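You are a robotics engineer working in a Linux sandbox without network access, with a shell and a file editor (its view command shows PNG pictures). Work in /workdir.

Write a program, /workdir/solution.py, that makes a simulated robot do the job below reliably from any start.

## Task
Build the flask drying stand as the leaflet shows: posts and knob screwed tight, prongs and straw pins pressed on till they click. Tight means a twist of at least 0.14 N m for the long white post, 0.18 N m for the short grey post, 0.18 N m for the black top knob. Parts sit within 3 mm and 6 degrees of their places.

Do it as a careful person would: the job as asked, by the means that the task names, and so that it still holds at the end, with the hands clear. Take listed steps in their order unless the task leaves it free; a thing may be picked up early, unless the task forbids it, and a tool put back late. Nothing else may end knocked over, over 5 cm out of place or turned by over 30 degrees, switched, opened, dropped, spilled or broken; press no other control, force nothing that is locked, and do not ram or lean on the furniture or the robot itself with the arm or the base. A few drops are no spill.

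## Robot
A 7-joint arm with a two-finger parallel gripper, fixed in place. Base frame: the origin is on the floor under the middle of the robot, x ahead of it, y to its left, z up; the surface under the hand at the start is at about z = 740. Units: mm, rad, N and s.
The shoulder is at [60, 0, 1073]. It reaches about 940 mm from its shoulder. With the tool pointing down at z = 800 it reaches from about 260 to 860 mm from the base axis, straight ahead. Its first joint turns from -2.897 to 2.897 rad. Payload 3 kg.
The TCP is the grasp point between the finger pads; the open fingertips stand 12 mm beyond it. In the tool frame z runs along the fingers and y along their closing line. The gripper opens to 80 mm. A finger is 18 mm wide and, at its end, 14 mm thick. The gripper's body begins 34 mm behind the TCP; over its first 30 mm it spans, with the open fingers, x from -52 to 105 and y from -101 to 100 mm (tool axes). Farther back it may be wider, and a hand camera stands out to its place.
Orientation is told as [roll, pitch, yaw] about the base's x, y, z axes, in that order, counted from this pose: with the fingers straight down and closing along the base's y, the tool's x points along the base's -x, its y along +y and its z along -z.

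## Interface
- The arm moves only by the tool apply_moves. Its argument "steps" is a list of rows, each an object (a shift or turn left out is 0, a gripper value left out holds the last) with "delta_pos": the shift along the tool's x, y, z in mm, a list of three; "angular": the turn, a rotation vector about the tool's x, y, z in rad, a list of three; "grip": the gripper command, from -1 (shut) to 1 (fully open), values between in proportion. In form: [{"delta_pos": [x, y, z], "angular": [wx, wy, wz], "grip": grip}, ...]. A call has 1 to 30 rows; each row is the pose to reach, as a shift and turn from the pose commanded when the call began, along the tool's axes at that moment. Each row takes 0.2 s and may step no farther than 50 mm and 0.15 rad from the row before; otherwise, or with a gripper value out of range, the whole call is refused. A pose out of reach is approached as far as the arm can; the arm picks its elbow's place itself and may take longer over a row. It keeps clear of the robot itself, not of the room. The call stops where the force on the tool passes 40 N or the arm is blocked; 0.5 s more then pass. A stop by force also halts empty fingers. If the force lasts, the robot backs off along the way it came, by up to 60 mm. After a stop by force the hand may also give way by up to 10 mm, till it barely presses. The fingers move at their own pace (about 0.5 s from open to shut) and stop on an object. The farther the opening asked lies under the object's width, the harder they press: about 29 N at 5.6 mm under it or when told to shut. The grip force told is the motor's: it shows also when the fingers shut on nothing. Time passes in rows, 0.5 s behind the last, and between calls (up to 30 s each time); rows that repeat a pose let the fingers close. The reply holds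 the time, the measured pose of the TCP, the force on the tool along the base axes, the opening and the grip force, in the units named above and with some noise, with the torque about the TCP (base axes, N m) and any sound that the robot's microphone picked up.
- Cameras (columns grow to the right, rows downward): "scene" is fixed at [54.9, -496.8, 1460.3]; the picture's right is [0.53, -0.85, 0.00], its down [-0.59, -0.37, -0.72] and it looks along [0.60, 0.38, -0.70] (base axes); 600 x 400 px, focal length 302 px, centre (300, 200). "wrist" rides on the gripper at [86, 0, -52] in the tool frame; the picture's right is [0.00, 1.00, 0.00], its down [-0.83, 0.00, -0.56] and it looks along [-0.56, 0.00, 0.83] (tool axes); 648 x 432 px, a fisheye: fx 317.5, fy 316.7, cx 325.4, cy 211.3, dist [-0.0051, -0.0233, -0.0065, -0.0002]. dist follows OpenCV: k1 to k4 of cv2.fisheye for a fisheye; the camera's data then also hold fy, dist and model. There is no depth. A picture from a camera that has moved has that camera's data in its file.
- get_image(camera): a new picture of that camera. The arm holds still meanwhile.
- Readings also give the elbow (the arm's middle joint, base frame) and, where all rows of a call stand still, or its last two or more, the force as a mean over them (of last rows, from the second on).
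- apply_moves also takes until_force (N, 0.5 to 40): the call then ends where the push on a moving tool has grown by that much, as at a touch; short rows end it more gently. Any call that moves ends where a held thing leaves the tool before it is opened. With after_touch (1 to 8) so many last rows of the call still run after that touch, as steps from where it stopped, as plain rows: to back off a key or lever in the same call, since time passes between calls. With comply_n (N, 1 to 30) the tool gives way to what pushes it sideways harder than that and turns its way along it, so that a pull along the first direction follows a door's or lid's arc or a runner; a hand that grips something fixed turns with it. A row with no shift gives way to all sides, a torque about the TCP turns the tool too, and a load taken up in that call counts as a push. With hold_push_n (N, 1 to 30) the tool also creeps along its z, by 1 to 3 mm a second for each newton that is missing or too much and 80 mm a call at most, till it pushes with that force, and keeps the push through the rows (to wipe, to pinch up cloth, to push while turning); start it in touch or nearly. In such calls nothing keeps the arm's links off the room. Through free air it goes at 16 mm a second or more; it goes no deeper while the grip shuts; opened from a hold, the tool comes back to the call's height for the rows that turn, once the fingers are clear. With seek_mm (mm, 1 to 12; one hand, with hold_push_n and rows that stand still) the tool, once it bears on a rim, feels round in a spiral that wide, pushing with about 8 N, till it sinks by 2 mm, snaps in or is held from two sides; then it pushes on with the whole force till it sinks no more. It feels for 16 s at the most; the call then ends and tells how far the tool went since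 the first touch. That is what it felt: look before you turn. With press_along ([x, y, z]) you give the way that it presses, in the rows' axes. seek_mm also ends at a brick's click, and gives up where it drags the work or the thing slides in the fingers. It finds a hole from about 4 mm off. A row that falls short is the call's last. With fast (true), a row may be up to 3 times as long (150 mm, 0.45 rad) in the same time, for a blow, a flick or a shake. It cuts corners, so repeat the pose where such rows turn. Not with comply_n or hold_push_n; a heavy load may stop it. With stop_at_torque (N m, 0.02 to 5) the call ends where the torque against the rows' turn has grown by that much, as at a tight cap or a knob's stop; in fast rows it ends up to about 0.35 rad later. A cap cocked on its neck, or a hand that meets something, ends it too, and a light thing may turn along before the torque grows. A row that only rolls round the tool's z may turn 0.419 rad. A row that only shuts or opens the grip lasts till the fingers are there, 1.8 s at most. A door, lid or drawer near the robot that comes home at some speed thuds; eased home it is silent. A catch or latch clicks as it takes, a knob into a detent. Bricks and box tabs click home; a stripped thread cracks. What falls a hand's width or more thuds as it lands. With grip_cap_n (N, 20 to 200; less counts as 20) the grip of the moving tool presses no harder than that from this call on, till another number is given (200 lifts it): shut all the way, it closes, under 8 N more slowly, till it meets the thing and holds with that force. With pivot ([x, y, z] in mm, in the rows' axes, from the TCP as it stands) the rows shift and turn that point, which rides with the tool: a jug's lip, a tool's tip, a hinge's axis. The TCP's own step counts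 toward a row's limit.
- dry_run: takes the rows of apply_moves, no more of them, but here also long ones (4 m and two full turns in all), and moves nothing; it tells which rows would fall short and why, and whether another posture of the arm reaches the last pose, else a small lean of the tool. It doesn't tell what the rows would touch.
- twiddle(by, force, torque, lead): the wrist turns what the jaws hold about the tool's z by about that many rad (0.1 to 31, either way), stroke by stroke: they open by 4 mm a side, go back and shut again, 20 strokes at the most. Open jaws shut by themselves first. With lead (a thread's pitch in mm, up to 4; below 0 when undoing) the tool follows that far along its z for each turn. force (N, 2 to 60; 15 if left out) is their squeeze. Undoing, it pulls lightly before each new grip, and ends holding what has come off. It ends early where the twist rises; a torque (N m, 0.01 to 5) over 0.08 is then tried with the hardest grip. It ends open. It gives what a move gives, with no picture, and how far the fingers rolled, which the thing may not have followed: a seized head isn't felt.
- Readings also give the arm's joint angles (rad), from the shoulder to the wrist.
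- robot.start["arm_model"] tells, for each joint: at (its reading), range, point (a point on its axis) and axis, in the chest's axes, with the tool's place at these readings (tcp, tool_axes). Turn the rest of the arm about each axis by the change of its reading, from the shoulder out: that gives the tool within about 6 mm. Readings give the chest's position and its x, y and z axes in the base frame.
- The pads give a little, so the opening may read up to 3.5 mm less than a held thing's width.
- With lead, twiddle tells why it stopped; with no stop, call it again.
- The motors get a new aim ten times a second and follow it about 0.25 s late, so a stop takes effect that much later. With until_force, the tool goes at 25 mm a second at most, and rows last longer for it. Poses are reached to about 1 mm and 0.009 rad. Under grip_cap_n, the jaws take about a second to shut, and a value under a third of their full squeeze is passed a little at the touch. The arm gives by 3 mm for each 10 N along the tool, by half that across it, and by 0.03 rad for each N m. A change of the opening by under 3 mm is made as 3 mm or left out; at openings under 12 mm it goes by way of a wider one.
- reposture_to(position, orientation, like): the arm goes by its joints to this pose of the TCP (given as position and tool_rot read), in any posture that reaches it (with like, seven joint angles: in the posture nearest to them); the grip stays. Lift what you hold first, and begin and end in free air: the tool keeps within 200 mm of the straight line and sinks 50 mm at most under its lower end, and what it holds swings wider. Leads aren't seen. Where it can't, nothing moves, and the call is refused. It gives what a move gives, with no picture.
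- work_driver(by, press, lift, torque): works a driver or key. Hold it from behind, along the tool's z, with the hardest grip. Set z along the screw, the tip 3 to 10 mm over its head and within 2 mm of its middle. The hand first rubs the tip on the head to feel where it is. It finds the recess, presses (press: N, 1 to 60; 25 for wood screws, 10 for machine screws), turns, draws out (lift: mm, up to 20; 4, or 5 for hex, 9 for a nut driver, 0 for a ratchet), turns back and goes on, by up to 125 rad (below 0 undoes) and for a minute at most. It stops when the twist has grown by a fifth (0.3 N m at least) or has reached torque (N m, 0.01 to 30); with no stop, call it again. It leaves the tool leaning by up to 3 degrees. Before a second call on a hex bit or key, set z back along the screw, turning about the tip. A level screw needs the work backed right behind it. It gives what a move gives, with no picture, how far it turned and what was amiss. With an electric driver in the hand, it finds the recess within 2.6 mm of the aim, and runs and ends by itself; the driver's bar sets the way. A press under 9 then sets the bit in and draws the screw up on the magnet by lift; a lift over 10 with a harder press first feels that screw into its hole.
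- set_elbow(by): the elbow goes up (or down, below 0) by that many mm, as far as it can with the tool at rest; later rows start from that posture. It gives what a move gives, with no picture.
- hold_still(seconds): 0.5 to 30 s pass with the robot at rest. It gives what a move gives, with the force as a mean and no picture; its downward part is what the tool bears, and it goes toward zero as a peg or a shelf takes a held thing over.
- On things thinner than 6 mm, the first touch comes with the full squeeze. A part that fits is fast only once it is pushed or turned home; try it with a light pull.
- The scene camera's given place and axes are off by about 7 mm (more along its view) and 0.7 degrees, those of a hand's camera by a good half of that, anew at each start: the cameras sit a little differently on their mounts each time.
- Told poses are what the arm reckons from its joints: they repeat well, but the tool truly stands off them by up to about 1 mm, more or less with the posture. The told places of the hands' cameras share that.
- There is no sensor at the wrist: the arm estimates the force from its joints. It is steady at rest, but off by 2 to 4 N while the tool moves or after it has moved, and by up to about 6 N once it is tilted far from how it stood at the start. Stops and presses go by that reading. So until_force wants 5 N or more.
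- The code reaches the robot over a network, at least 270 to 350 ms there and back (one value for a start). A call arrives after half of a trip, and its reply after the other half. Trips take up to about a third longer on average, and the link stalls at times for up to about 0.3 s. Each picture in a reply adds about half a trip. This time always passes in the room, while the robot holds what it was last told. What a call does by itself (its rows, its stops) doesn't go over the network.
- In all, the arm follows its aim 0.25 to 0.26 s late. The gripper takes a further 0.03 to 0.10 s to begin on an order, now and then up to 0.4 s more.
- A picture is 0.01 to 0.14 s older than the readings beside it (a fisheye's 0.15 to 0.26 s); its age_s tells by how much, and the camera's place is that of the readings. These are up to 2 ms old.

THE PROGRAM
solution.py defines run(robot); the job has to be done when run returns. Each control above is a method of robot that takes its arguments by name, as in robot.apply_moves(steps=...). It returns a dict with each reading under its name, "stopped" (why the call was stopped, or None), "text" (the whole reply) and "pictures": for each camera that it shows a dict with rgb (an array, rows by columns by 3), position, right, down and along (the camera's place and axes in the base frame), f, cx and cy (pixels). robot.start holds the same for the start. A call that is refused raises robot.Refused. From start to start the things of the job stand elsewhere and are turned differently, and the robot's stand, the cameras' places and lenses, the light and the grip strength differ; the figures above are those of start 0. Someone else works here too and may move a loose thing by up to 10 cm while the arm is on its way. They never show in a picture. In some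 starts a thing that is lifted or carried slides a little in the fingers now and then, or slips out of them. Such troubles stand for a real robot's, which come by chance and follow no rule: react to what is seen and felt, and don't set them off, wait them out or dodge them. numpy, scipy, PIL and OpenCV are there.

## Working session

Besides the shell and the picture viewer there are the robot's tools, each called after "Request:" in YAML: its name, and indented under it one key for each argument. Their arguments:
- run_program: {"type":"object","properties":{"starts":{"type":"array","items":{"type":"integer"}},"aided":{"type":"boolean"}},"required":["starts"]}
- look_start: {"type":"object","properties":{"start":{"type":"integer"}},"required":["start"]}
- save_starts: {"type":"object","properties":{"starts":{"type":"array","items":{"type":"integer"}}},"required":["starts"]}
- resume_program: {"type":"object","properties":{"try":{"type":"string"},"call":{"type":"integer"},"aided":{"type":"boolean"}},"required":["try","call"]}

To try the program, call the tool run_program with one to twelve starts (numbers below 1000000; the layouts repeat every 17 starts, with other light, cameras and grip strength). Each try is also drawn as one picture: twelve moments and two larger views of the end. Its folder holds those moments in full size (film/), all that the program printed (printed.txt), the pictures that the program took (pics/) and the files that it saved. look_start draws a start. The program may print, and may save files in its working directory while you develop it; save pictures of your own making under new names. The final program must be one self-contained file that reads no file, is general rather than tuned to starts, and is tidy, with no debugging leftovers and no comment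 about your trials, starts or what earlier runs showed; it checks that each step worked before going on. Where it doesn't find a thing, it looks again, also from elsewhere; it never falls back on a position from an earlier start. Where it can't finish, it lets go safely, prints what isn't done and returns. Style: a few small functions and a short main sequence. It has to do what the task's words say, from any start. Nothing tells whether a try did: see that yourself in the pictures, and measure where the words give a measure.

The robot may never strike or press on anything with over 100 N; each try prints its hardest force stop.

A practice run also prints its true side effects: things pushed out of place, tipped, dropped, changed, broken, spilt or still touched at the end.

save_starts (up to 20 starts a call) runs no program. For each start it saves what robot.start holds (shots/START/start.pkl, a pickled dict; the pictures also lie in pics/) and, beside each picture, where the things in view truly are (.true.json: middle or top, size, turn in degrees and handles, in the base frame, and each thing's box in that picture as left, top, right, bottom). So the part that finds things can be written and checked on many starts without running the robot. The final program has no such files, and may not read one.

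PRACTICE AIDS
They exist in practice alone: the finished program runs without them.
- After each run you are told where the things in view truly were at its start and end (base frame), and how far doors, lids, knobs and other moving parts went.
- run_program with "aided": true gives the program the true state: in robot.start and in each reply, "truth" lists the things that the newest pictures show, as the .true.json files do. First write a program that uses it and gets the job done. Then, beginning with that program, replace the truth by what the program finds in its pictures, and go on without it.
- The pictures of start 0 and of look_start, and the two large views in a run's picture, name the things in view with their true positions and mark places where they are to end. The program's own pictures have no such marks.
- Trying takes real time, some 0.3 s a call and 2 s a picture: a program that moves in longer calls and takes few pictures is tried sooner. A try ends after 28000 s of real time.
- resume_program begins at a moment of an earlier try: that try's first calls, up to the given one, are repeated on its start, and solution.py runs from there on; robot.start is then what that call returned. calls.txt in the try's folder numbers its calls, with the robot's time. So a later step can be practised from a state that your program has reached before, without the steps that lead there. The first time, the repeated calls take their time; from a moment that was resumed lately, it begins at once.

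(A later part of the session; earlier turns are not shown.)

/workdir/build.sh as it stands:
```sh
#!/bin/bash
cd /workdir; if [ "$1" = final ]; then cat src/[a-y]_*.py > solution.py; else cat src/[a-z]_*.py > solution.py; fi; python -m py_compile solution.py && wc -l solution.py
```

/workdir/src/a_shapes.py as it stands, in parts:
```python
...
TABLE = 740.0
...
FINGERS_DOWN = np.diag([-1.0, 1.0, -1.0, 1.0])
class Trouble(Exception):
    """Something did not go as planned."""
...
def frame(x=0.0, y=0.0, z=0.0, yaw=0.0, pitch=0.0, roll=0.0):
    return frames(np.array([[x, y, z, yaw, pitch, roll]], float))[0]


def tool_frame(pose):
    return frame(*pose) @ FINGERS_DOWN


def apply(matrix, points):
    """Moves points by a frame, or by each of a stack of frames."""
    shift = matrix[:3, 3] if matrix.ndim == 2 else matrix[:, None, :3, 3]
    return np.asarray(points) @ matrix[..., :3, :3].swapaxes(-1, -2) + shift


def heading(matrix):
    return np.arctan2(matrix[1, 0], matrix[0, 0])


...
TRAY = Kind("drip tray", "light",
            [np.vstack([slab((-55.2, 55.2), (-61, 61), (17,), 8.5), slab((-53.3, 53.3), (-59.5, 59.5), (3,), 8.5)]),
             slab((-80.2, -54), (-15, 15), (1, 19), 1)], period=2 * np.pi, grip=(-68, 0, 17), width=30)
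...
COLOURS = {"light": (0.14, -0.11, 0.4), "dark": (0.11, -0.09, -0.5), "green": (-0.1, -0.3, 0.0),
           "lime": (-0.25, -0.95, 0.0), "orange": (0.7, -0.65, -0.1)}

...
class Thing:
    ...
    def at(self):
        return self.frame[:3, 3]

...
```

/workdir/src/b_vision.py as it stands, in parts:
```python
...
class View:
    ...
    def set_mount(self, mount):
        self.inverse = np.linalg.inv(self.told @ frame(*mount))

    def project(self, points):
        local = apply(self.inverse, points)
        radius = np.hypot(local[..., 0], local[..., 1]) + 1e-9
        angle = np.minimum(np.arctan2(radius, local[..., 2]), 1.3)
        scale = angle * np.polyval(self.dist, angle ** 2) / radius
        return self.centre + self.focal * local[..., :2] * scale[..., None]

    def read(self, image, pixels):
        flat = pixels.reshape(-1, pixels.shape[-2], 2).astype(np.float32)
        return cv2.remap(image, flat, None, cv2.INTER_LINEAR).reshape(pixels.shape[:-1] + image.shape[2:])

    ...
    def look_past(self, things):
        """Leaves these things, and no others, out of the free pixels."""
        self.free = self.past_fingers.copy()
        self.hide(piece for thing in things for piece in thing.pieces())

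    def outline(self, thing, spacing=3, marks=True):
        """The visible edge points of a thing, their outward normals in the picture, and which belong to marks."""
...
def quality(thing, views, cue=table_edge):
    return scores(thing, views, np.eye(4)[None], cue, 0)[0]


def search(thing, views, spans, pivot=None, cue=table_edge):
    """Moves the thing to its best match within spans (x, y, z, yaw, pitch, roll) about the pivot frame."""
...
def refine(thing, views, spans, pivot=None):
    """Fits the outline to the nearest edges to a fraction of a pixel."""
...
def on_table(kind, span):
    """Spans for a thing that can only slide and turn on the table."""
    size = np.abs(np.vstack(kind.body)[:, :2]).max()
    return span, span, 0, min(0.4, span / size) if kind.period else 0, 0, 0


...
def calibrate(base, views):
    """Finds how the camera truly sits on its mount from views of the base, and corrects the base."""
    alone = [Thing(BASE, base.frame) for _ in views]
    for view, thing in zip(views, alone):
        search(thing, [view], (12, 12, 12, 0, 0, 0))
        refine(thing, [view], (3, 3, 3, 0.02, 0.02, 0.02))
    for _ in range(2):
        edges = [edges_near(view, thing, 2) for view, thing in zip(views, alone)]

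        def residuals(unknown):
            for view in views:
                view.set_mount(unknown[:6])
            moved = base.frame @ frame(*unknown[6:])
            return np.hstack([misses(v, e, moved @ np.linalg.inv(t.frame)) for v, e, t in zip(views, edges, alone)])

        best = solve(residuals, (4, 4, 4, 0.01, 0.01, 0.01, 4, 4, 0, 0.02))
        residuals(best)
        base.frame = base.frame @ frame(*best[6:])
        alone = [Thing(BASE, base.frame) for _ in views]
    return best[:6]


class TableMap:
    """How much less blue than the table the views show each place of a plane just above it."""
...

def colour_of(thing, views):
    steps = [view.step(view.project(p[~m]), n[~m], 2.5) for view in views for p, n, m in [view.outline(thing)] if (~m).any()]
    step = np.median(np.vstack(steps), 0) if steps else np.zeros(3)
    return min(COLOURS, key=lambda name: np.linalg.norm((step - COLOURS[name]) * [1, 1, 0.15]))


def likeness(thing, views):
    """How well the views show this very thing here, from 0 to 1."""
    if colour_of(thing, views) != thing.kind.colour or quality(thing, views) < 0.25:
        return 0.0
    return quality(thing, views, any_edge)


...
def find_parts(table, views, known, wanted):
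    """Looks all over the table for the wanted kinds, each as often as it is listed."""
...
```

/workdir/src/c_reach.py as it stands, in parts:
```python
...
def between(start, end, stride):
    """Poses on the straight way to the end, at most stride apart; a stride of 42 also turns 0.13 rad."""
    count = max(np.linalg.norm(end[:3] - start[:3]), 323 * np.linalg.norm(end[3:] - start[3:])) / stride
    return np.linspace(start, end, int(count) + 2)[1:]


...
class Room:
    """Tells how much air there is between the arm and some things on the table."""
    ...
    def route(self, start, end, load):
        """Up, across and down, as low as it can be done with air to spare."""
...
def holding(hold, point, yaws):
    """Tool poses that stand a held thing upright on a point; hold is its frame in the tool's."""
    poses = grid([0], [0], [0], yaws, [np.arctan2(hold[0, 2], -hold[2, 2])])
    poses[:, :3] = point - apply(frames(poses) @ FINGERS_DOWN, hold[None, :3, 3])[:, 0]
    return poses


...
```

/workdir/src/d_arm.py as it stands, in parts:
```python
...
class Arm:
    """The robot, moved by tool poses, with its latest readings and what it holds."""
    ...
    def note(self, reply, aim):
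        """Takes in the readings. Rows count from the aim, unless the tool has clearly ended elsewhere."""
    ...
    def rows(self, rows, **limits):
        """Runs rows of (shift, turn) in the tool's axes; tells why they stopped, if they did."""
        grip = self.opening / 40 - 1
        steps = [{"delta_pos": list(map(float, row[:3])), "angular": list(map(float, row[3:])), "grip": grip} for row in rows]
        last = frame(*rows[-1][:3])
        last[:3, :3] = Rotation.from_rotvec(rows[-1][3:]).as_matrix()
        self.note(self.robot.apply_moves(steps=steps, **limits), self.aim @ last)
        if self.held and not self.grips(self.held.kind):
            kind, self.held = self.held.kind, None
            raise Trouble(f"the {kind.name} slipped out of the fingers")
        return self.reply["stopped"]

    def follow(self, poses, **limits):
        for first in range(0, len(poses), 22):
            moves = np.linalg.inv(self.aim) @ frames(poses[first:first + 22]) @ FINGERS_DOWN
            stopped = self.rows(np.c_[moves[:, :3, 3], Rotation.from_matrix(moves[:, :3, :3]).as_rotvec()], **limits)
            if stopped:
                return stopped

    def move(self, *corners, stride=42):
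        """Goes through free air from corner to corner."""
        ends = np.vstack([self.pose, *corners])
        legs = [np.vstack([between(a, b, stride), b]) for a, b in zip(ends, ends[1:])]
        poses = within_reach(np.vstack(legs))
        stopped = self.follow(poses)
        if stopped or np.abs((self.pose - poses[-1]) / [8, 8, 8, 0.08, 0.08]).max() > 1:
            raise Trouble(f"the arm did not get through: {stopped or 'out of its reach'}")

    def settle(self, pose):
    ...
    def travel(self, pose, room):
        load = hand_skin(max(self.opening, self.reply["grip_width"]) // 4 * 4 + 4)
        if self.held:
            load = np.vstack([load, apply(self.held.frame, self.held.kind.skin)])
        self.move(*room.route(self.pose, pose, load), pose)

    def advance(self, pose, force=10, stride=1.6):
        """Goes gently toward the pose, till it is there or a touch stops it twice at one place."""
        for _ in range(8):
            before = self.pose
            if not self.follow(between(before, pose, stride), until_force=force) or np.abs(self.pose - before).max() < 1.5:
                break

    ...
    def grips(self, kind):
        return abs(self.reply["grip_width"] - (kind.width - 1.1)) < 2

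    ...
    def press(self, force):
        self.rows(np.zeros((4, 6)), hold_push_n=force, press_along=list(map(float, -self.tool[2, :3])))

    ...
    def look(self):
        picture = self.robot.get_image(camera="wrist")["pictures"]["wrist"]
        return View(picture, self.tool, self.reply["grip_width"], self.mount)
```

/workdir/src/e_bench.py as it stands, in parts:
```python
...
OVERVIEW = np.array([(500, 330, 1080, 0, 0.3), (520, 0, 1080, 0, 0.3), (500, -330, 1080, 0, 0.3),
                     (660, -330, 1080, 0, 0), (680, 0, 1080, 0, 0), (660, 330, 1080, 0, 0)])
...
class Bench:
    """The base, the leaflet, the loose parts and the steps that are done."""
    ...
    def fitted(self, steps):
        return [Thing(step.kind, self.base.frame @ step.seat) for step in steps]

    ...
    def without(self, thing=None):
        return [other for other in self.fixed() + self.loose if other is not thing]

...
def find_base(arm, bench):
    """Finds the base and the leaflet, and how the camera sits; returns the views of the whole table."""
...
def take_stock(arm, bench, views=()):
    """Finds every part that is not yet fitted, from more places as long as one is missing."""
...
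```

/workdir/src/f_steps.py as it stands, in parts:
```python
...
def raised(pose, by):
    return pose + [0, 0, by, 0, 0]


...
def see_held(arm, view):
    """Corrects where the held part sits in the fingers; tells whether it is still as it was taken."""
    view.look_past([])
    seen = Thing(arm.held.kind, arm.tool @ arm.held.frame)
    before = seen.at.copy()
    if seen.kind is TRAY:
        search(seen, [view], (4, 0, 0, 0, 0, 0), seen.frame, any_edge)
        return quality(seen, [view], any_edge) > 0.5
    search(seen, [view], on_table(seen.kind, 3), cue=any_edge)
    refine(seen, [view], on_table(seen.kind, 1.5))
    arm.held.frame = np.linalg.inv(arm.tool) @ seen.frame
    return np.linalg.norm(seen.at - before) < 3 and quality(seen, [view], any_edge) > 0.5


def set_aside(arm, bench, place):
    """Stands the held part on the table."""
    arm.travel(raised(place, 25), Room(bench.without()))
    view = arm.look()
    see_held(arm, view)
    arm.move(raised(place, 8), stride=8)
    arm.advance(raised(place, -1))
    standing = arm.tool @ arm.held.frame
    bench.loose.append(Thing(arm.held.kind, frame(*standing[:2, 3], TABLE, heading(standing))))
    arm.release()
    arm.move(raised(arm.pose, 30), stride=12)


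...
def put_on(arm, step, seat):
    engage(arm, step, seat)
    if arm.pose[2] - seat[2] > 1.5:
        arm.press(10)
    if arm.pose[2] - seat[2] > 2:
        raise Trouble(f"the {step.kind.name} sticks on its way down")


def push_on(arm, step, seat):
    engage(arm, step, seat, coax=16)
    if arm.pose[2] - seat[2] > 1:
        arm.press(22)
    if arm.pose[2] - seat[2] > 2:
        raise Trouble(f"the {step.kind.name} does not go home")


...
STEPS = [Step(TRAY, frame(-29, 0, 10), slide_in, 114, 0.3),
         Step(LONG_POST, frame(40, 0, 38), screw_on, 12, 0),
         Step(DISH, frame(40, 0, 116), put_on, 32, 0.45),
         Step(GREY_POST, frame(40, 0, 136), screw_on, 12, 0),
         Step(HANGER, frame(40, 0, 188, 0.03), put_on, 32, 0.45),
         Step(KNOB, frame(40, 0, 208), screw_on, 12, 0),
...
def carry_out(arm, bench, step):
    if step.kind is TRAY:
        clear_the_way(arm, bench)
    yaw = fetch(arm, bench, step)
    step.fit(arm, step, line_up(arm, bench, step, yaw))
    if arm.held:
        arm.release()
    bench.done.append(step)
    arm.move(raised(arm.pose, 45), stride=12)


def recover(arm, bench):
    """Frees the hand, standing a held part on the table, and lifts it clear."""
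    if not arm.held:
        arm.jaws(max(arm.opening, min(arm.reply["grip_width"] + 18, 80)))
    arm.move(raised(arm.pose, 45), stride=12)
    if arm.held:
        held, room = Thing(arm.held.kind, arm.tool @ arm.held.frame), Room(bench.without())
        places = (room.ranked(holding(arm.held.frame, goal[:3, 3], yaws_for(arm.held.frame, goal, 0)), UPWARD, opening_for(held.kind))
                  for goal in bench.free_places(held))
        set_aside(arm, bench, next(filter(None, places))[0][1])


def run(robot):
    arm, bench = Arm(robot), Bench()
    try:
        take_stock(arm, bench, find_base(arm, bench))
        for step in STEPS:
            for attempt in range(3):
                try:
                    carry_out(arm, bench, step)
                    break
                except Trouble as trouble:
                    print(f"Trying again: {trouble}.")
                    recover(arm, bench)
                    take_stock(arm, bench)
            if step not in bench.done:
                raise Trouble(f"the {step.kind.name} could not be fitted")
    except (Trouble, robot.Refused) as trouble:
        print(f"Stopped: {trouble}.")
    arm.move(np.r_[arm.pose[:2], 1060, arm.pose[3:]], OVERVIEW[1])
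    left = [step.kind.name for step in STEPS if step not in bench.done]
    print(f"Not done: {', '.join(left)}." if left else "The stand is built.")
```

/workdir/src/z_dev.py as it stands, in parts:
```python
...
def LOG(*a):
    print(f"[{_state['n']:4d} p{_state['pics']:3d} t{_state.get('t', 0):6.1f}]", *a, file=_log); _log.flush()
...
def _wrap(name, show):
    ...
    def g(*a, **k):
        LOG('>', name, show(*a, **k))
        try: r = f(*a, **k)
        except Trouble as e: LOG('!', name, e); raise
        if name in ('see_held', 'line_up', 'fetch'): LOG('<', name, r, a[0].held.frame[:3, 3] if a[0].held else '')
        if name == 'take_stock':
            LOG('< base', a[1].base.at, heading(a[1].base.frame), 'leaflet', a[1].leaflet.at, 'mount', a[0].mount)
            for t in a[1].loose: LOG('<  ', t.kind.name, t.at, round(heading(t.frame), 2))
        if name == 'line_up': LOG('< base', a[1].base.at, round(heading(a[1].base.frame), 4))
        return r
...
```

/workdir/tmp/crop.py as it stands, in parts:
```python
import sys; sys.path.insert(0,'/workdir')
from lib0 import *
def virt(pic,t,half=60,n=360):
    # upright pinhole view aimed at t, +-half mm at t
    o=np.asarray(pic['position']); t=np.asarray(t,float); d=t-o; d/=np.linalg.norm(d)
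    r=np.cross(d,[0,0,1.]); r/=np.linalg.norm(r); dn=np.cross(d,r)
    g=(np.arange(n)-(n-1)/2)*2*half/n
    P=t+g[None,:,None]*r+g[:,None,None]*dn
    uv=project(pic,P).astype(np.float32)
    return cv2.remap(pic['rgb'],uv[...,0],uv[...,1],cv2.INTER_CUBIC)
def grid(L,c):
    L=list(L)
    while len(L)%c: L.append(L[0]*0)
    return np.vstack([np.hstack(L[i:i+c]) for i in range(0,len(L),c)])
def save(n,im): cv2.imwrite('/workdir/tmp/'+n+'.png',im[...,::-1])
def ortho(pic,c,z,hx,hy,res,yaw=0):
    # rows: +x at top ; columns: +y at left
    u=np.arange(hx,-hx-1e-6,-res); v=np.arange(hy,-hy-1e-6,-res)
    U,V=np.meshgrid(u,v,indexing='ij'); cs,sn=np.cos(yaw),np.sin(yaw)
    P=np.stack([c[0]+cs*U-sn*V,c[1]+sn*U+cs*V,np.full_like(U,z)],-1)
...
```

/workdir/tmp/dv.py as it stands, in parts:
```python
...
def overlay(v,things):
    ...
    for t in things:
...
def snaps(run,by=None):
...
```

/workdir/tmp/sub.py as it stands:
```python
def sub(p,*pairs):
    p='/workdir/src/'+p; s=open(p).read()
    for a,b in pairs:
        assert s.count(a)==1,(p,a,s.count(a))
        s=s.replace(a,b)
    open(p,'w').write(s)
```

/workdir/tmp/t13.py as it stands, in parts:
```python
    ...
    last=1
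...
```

```bash
cd /workdir/tmp && python t13.py 020_start8 020_start7 020_start3 | grep -E "start|<<<" | cut -c1-140
```

```text
020_start8
   13 set_aside  top knob         q0 0.68 xy [-1.1  0.5] 0.75  xyz [ 2.6  0.7 -3.8] tilt 0.06 0.75 <<<
   16 line_up    drip tray        q0 0.79 xy [ 0.6 -0.1] 0.76  xyz [ 0.1 -0.2 -3.8] tilt 0.05 0.81 <<<
   28 line_up    short grey post  q0 0.75 xy [-1.3  0. ] 0.83  xyz [ 0.7  0.  -3.2] tilt -0.00 0.94 <<<
   36 line_up    top knob         q0 0.49 xy [-3.   0.1] 0.67  xyz [-0.2  0.1 -3.6] tilt 0.05 0.94 <<<
   46 line_up    top knob         q0 0.41 xy [-4.6 -0.2] 0.68  xyz [-1.5 -0.1 -4.6] tilt 0.07 0.94 <<<
   68 line_up    straw pin        q0 0.93 xy [ 1.  -0.4] 0.93  xyz [ 2.7 -0.3 -2.2] tilt -0.02 0.93 <<<
   82 set_aside  flask prong      q0 0.71 xy [-0.6 -1. ] 0.82  xyz [-4.4 -1.   8.1] tilt 0.02 0.92 <<<
   91 set_aside  flask prong      q0 0.75 xy [ 0.6 -1.3] 0.90  xyz [-1.3 -1.3  4.1] tilt 0.00 0.92 <<<
  100 line_up    flask prong      q0 0.39 xy [-3.4  0.2] 0.70  xyz [-4.3  0.4  3.5] tilt -0.00 0.73 <<<
  120 set_aside  flask prong      q0 0.66 xy [1.3 0.1] 0.69  xyz [-4.  -0.3 12.1] tilt 0.03 0.92 <<<
  139 set_aside  flask prong      q0 0.74 xy [-0.1 -0.1] 0.74  xyz [ 0.4 -0.2  6.8] tilt -0.00 0.73 <<<
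  142 set_aside  flask prong      q0 0.92 xy [-0.1  0.2] 0.92  xyz [-1.5  0.2  2.6] tilt 0.01 0.92 <<<
  151 set_aside  flask prong      q0 0.90 xy [-0.1 -0.5] 0.91  xyz [-1.6 -0.5  3.1] tilt 0.00 0.92 <<<
  160 line_up    flask prong      q0 0.22 xy [-4. -3.] 0.38  xyz [ -1.7  -3.3 -14.7] tilt -0.00 0.90 <<<
020_start7
   31 line_up    drip tray        q0 0.62 xy [ 1.9 -1. ] 0.80  xyz [ 0.9 -1.  -3.4] tilt 0.05 0.82 <<<
   47 line_up    seal hanger      q0 0.26 xy [-3.4 -0.4] 0.43  xyz [ 0.  -1.2 -5.2] tilt -0.02 0.67 <<<
020_start3
   16 set_aside  straw pin        q0 0.93 xy [-0.1  1.1] 0.93  xyz [-1.5  1.   2. ] tilt -0.00 0.93 <<<
   19 set_aside  prong tip        q0 0.79 xy [2.1 0.8] 0.91  xyz [2.1 0.8 0.4] tilt -0.06 0.91 <<<
   22 line_up    drip tray        q0 0.33 xy [-2.5  1.9] 0.59  xyz [-0.4 -0.7 -3.6] tilt -0.04 0.96 <<<
   32 line_up    drip tray        q0 0.75 xy [1.7 1.1] 0.77  xyz [ 1.4  1.1 -3.7] tilt 0.05 0.82 <<<
   99 set_aside  flask prong      q0 0.88 xy [1.  0.2] 0.91  xyz [-1.   0.2  4. ] tilt 0.01 0.92 <<<
  108 set_aside  flask prong      q0 0.48 xy [2.6 1.5] 0.75  xyz [-2.1  1.3 10.4] tilt 0.01 0.92 <<<
  117 line_up    flask prong      q0 0.83 xy [ 0.2 -0.2] 0.85  xyz [-0.8 -0.2  2.2] tilt -0.02 0.85 <<<
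```

```bash
cd /workdir/tmp && cat > t14.py <<'E'
from dv import *
ims=[]
for run,pic in (('020_start8',16),('020_start8',17),('020_start3',22),('020_start1',None)):
    s=[s for s in snaps(run,['line_up']) if pic in (None,s['pic'])][0]
    v=s['view']; t=Thing(s['held'].kind,s['tool']@s['held'].frame); v.look_past([])
    print(s['pic'],heading(s['tool']@FINGERS_DOWN),t.at,quality(t,[v],any_edge))
    ims.append(overlay(v,[t]))
save('a',tile(ims,2))
E
python t14.py
```

```text
16 0.0 [577.1   79.94 873.  ] 0.7869527075439264
17 0.0 [577.7   79.24 750.7 ] 0.837031966243619
22 3.14 [577.56 -19.77 873.17] 0.3306211011229918
19 0.005 [578.04  80.81 872.93] 0.6668902137598729
```

View /workdir/tmp/a.png

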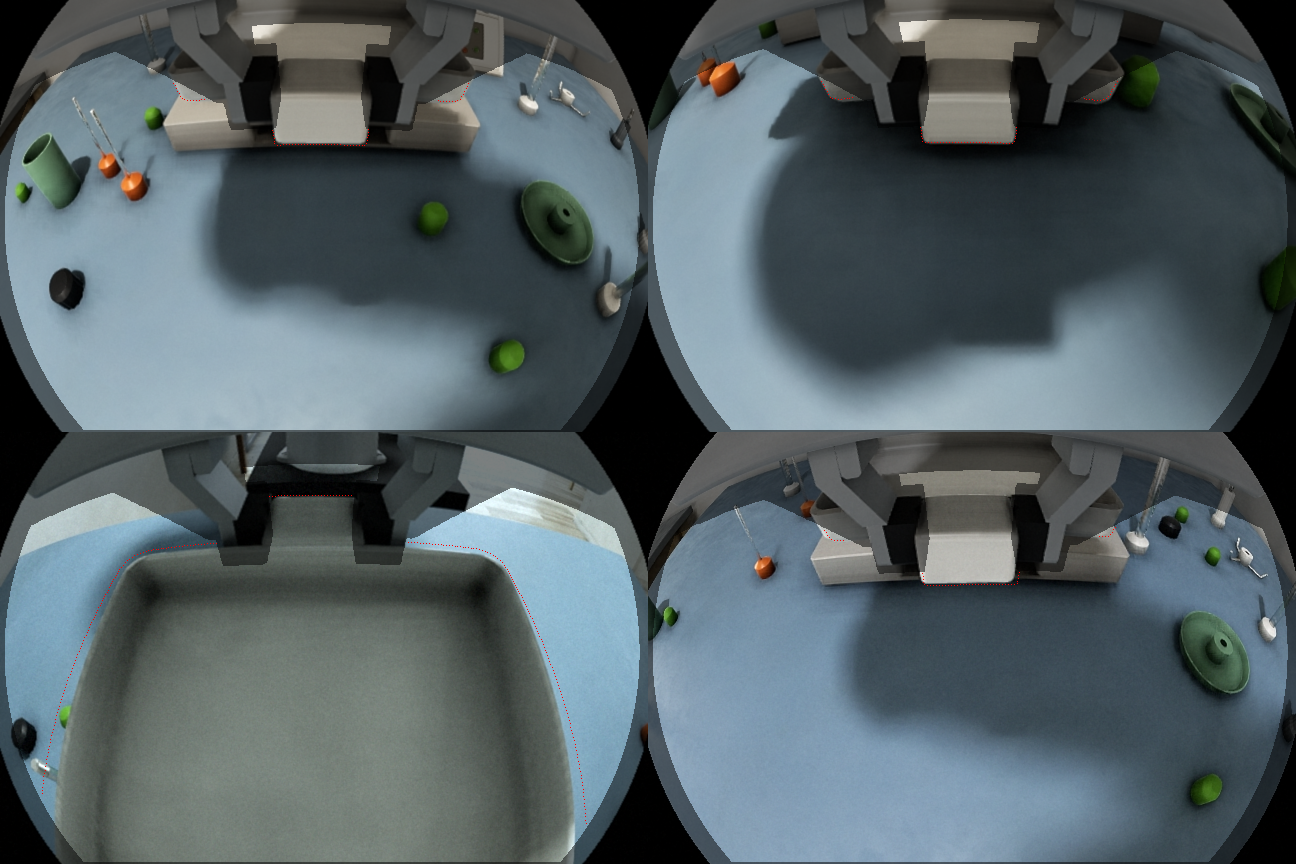

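```bash
cd /workdir/tmp && cat > e1.py <<'E'
from sub import sub
sub('d_arm.py',
('''        stopped = self.follow(poses)
        if stopped or np.abs((self.pose - poses[-1]) / [8, 8, 8, 0.08, 0.08]).max() > 1:
            raise Trouble(f"the arm did not get through: {stopped or 'out of its reach'}")
''','''        for _ in range(2):
            if self.follow(poses):
                raise Trouble("the arm met something on its way")
            if np.abs((self.pose - poses[-1]) / [8, 8, 8, 0.08, 0.08]).max() < 1:
                return
            poses = between(self.pose, poses[-1], stride)
        raise Trouble("the arm does not reach that far")
'''),
('''        if self.held and not self.grips(self.held.kind):
''','''        if self.held and self.reply["grip_width"] < 1.2:
'''),
('''        self.move(*room.route(self.pose, pose, load), pose)
''','''        self.move(*room.route(self.pose, pose, load), pose)
        if abs(self.reply["joint angles"][2]) > 0.6 and not self.held:
            self.note(self.robot.set_elbow(by=100), self.aim)
'''))
sub('f_steps.py',
('''    """Corrects where the held part sits in the fingers; tells whether it is still as it was taken."""
    view.look_past([])
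    seen = Thing(arm.held.kind, arm.tool @ arm.held.frame)
    before = seen.at.copy()
    if seen.kind is TRAY:
        search(seen, [view], (4, 0, 0, 0, 0, 0), seen.frame, any_edge)
        return quality(seen, [view], any_edge) > 0.5
    search(seen, [view], on_table(seen.kind, 3), cue=any_edge)
    refine(seen, [view], on_table(seen.kind, 1.5))
    arm.held.frame = np.linalg.inv(arm.tool) @ seen.frame
    return np.linalg.norm(seen.at - before) < 3 and quality(seen, [view], any_edge) > 0.5
''','''    """Corrects where the held part sits in the fingers; tells whether it sits well enough to be fitted."""
    view.look_past([])
    kind, taken, about = arm.held.kind, arm.tool @ arm.held.frame, frame(*arm.pose[:4])
    steady, slid = Thing(kind, taken), Thing(kind, frame(z=-8) @ taken)
    search(steady, [view], (2.1, 0, 0, 0, 0, 0) if kind is TRAY else on_table(kind, 3), about, any_edge)
    if kind is not TRAY:
        refine(steady, [view], on_table(kind, 1.5))
    search(slid, [view], (3, 1, 9, 0, 0, 0), about, any_edge)
    refine(slid, [view], (1.5, 1, 3, 0.03 * bool(kind.period), 0.02, 0), about)
    seen = slid if quality(slid, [view], any_edge) > max(quality(steady, [view], any_edge) + 0.08, 0.65) else steady
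    arm.held.frame = np.linalg.inv(arm.tool) @ seen.frame
    sunk = np.linalg.norm(seen.at - taken[:3, 3])
    return arm.grips(kind) and quality(seen, [view], any_edge) > 0.5 and sunk < (2.5 if kind is TRAY else 7)
'''),
('''    arm.travel(raised(place, 25), Room(bench.without()))
    view = arm.look()
    see_held(arm, view)
    arm.move(raised(place, 8), stride=8)
    arm.advance(raised(place, -1))
    standing = arm.tool @ arm.held.frame
''','''    arm.travel(raised(place, 30), Room(bench.without()))
    spot = apply(tool_frame(place), arm.held.at)
    see_held(arm, arm.look())
    place = holding(arm.held.frame, [*spot[:2], TABLE], [place[3]])[0]
    arm.move(raised(place, 15), stride=12)
    arm.advance(raised(place, -1))
    standing = arm.tool @ arm.held.frame
'''),
('''    if arm.pose[2] - seat[2] > 2:
        raise Trouble(f"the {step.kind.name} sticks''','''    if arm.pose[2] - seat[2] > 3.5:
        raise Trouble(f"the {step.kind.name} sticks'''),
('''    if arm.pose[2] - seat[2] > 1:
        arm.press(22)
    if arm.pose[2] - seat[2] > 2:
''','''    arm.press(24)
    if arm.pose[2] - seat[2] > 3.5:
'''),
('''    bench.done.append(step)
    arm.move(raised(arm.pose, 45), stride=12)
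''','''    bench.done.append(step)
    arm.move(raised(arm.pose, 55), stride=20)
'''),
('''    arm.move(raised(arm.pose, 45), stride=12)
    if arm.held:''','''    arm.move(raised(arm.pose, 55), stride=20)
    if arm.held:'''),
('''        set_aside(arm, bench, next(filter(None, places))[0][1])
''','''        place = next(filter(None, places), None)
        if not place:
            raise Trouble(f"there is no room to put the {held.kind.name} down")
        set_aside(arm, bench, place[0][1])
'''),
('''def run(robot):
    arm, bench = Arm(robot), Bench()
    try:
        take_stock(arm, bench, find_base(arm, bench))
        for step in STEPS:
            for attempt in range(3):
                try:
                    carry_out(arm, bench, step)
                    break
                except Trouble as trouble:
                    print(f"Trying again: {trouble}.")
                    recover(arm, bench)
                    take_stock(arm, bench)
            if step not in bench.done:
                raise Trouble(f"the {step.kind.name} could not be fitted")
    except (Trouble, robot.Refused) as trouble:
        print(f"Stopped: {trouble}.")
    arm.move(np.r_[arm.pose[:2], 1060, arm.pose[3:]], OVERVIEW[1])
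''','''def build(arm, bench):
    """Carries out the steps in order; after any trouble it frees the hand and looks afresh."""
    take_stock(arm, bench, find_base(arm, bench))
    setbacks = 0
    while len(bench.done) < len(STEPS) and setbacks < 5:
        try:
            if setbacks:
                recover(arm, bench)
                take_stock(arm, bench)
            carry_out(arm, bench, STEPS[len(bench.done)])
            setbacks = 0
        except Trouble as trouble:
            print(f"Setback: {trouble}.")
            setbacks += 1


def withdraw(arm, bench):
    for _ in range(3):
        try:
            recover(arm, bench)
            return arm.move(np.r_[arm.pose[:2], 1060, arm.pose[3:]], OVERVIEW[1])
        except Trouble as trouble:
            print(f"Setback: {trouble}.")


def run(robot):
    arm, bench = Arm(robot), Bench()
    try:
        build(arm, bench)
    except (Trouble, robot.Refused) as trouble:
        print(f"Stopped: {trouble}.")
    withdraw(arm, bench)
'''))
sub('b_vision.py',
('''def colour_of(thing, views):
    steps = [view.step(view.project(p[~m]), n[~m], 2.5) for view in views for p, n, m in [view.outline(thing)] if (~m).any()]
    step = np.median(np.vstack(steps), 0) if steps else np.zeros(3)
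    return min(COLOURS, key=lambda name: np.linalg.norm((step - COLOURS[name]) * [1, 1, 0.15]))
''','''def colour_of(thing, views):
    """The colour that the thing shows against the table, or None if too little of it is in view."""
    steps = [view.step(view.project(p[~m]), n[~m], 2.5) for view in views for p, n, m in [view.outline(thing)] if (~m).any()]
    if sum(map(len, steps)) > 25:
        step = np.median(np.vstack(steps), 0)
        return min(COLOURS, key=lambda name: np.linalg.norm((step - COLOURS[name]) * [1, 1, 0.15]))
'''),
('''    if colour_of(thing, views) != thing.kind.colour or quality(thing, views) < 0.25:
        return 0.0
    return quality(thing, views, any_edge)
''','''    return quality(thing, views, any_edge) if colour_of(thing, views) == thing.kind.colour else 0.0
'''))
sub('a_shapes.py',('''"orange": (0.7, -0.65, -0.1)}''','''"orange": (0.7, -0.65, -0.1), "shadow": (0.0, 0.0, -0.2)}'''))
E
python e1.py; cat > t15.py <<'E'
from dv import *
import time
# re-run take_stock's detection on the view sets of recorded runs
for run in sys.argv[1:]:
    S=list(snaps(run)); G=[]; sets=[]
    for a,b in zip(S,S[1:]+[None]):
        if a['by']=='look_from': G.append(a)
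        if G and (b is None or b['by']!='look_from'): sets.append((G,b)); G=[]
    for G,nxt in sets[:4]:
        if nxt is None: continue
        views=[s['view'] for s in G[:6]]
        for v in views: v.set_mount(nxt['mount']); v.look_past(nxt['fixed'])
        wanted=[s.kind for s in STEPS[nxt['done']:]]; t0=time.time()
        F=find_parts(TableMap(views,10),views,nxt['fixed'],wanted)
        d=[min([np.linalg.norm(f.at-t.at) for t in nxt['loose'] if t.kind is f.kind]+[99]) for f in F]
        print(run,G[0]['pic'],len(wanted),len(F),round(time.time()-t0),[(f.kind.name,f.at.round()) for f,x in zip(F,d) if x>5],flush=True)
E
(python t15.py 020_start7 020_start8 020_start4 > o1.txt &  python t15.py 020_start1 020_start2 020_start3 > o2.txt; wait); cat o1.txt o2.txt
```

```text
Still running in the background as job /tmp/bash_jobs.1000/89c0d97cdfe6 (pid 5305).
```

```bash
cd /workdir/tmp; sleep 120; cat o1.txt o2.txt; top -bn1 | head -12
```

```text
020_start7 1 17 17 17 []
020_start7 49 13 13 835 [('top knob', array([ 521., -534.,  740.]))]
020_start7 63 13 13 15 [('top knob', array([ 522., -534.,  740.]))]
020_start8 1 17 17 18 []
020_start8 38 12 12 4 []
020_start8 48 12 12 3 []
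020_start8 74 7 7 1 []
020_start4 1 17 17 22 []
020_start4 60 7 7 2 []
020_start4 69 7 7 2 []
020_start4 78 7 7 2 []
020_start1 1 17 17 16 []
020_start1 60 7 7 1 []
020_start1 69 7 7 1 []
020_start1 78 7 7 1 []
top - 14:40:02 up  4:44,  0 users,  load average: 1.03, 3.21, 2.50
Tasks: 74 total, 1 running, 72 sleep, 0 d-sleep, 0 stopped, 1 zombie
%Cpu(s):  0.0 us,  2.4 sy,  0.0 ni, 97.6 id,  0.0 wa,  0.0 hi,  0.0 si,  0.0 st 
MiB Mem :   3987.2 total,   3588.0 free,    334.7 used,    282.4 buff/cache     
MiB Swap:      0.0 total,      0.0 free,      0.0 used.   3652.6 avail Mem 

  PID USER      PR  NI    VIRT    RES    SHR S  %CPU  %MEM     TIME+ COMMAND
    1 root      10 -10   65976  13340   9972 S   0.0   0.3   1:01.55 process_a+
    2 root      20   0       0      0      0 S   0.0   0.0   0:00.00 kthreadd
    3 root      20   0       0      0      0 S   0.0   0.0   0:00.00 pool_work+
    4 root       0 -20       0      0      0 I   0.0   0.0   0:00.00 kworker/R+
    5 root       0 -20       0      0      0 I   0.0   0.0   0:00.00 kworker/R+
```

```bash
cd /workdir && python - <<'E'
s=open('src/z_dev.py').read()
s=s.replace("        if name == 'line_up': LOG(","        if name == 'carry_out': a[0].look()\n        if name == 'line_up': LOG(")
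open('src/z_dev.py','w').write(s)
E
./build.sh
```

```text
1195 solution.py
```

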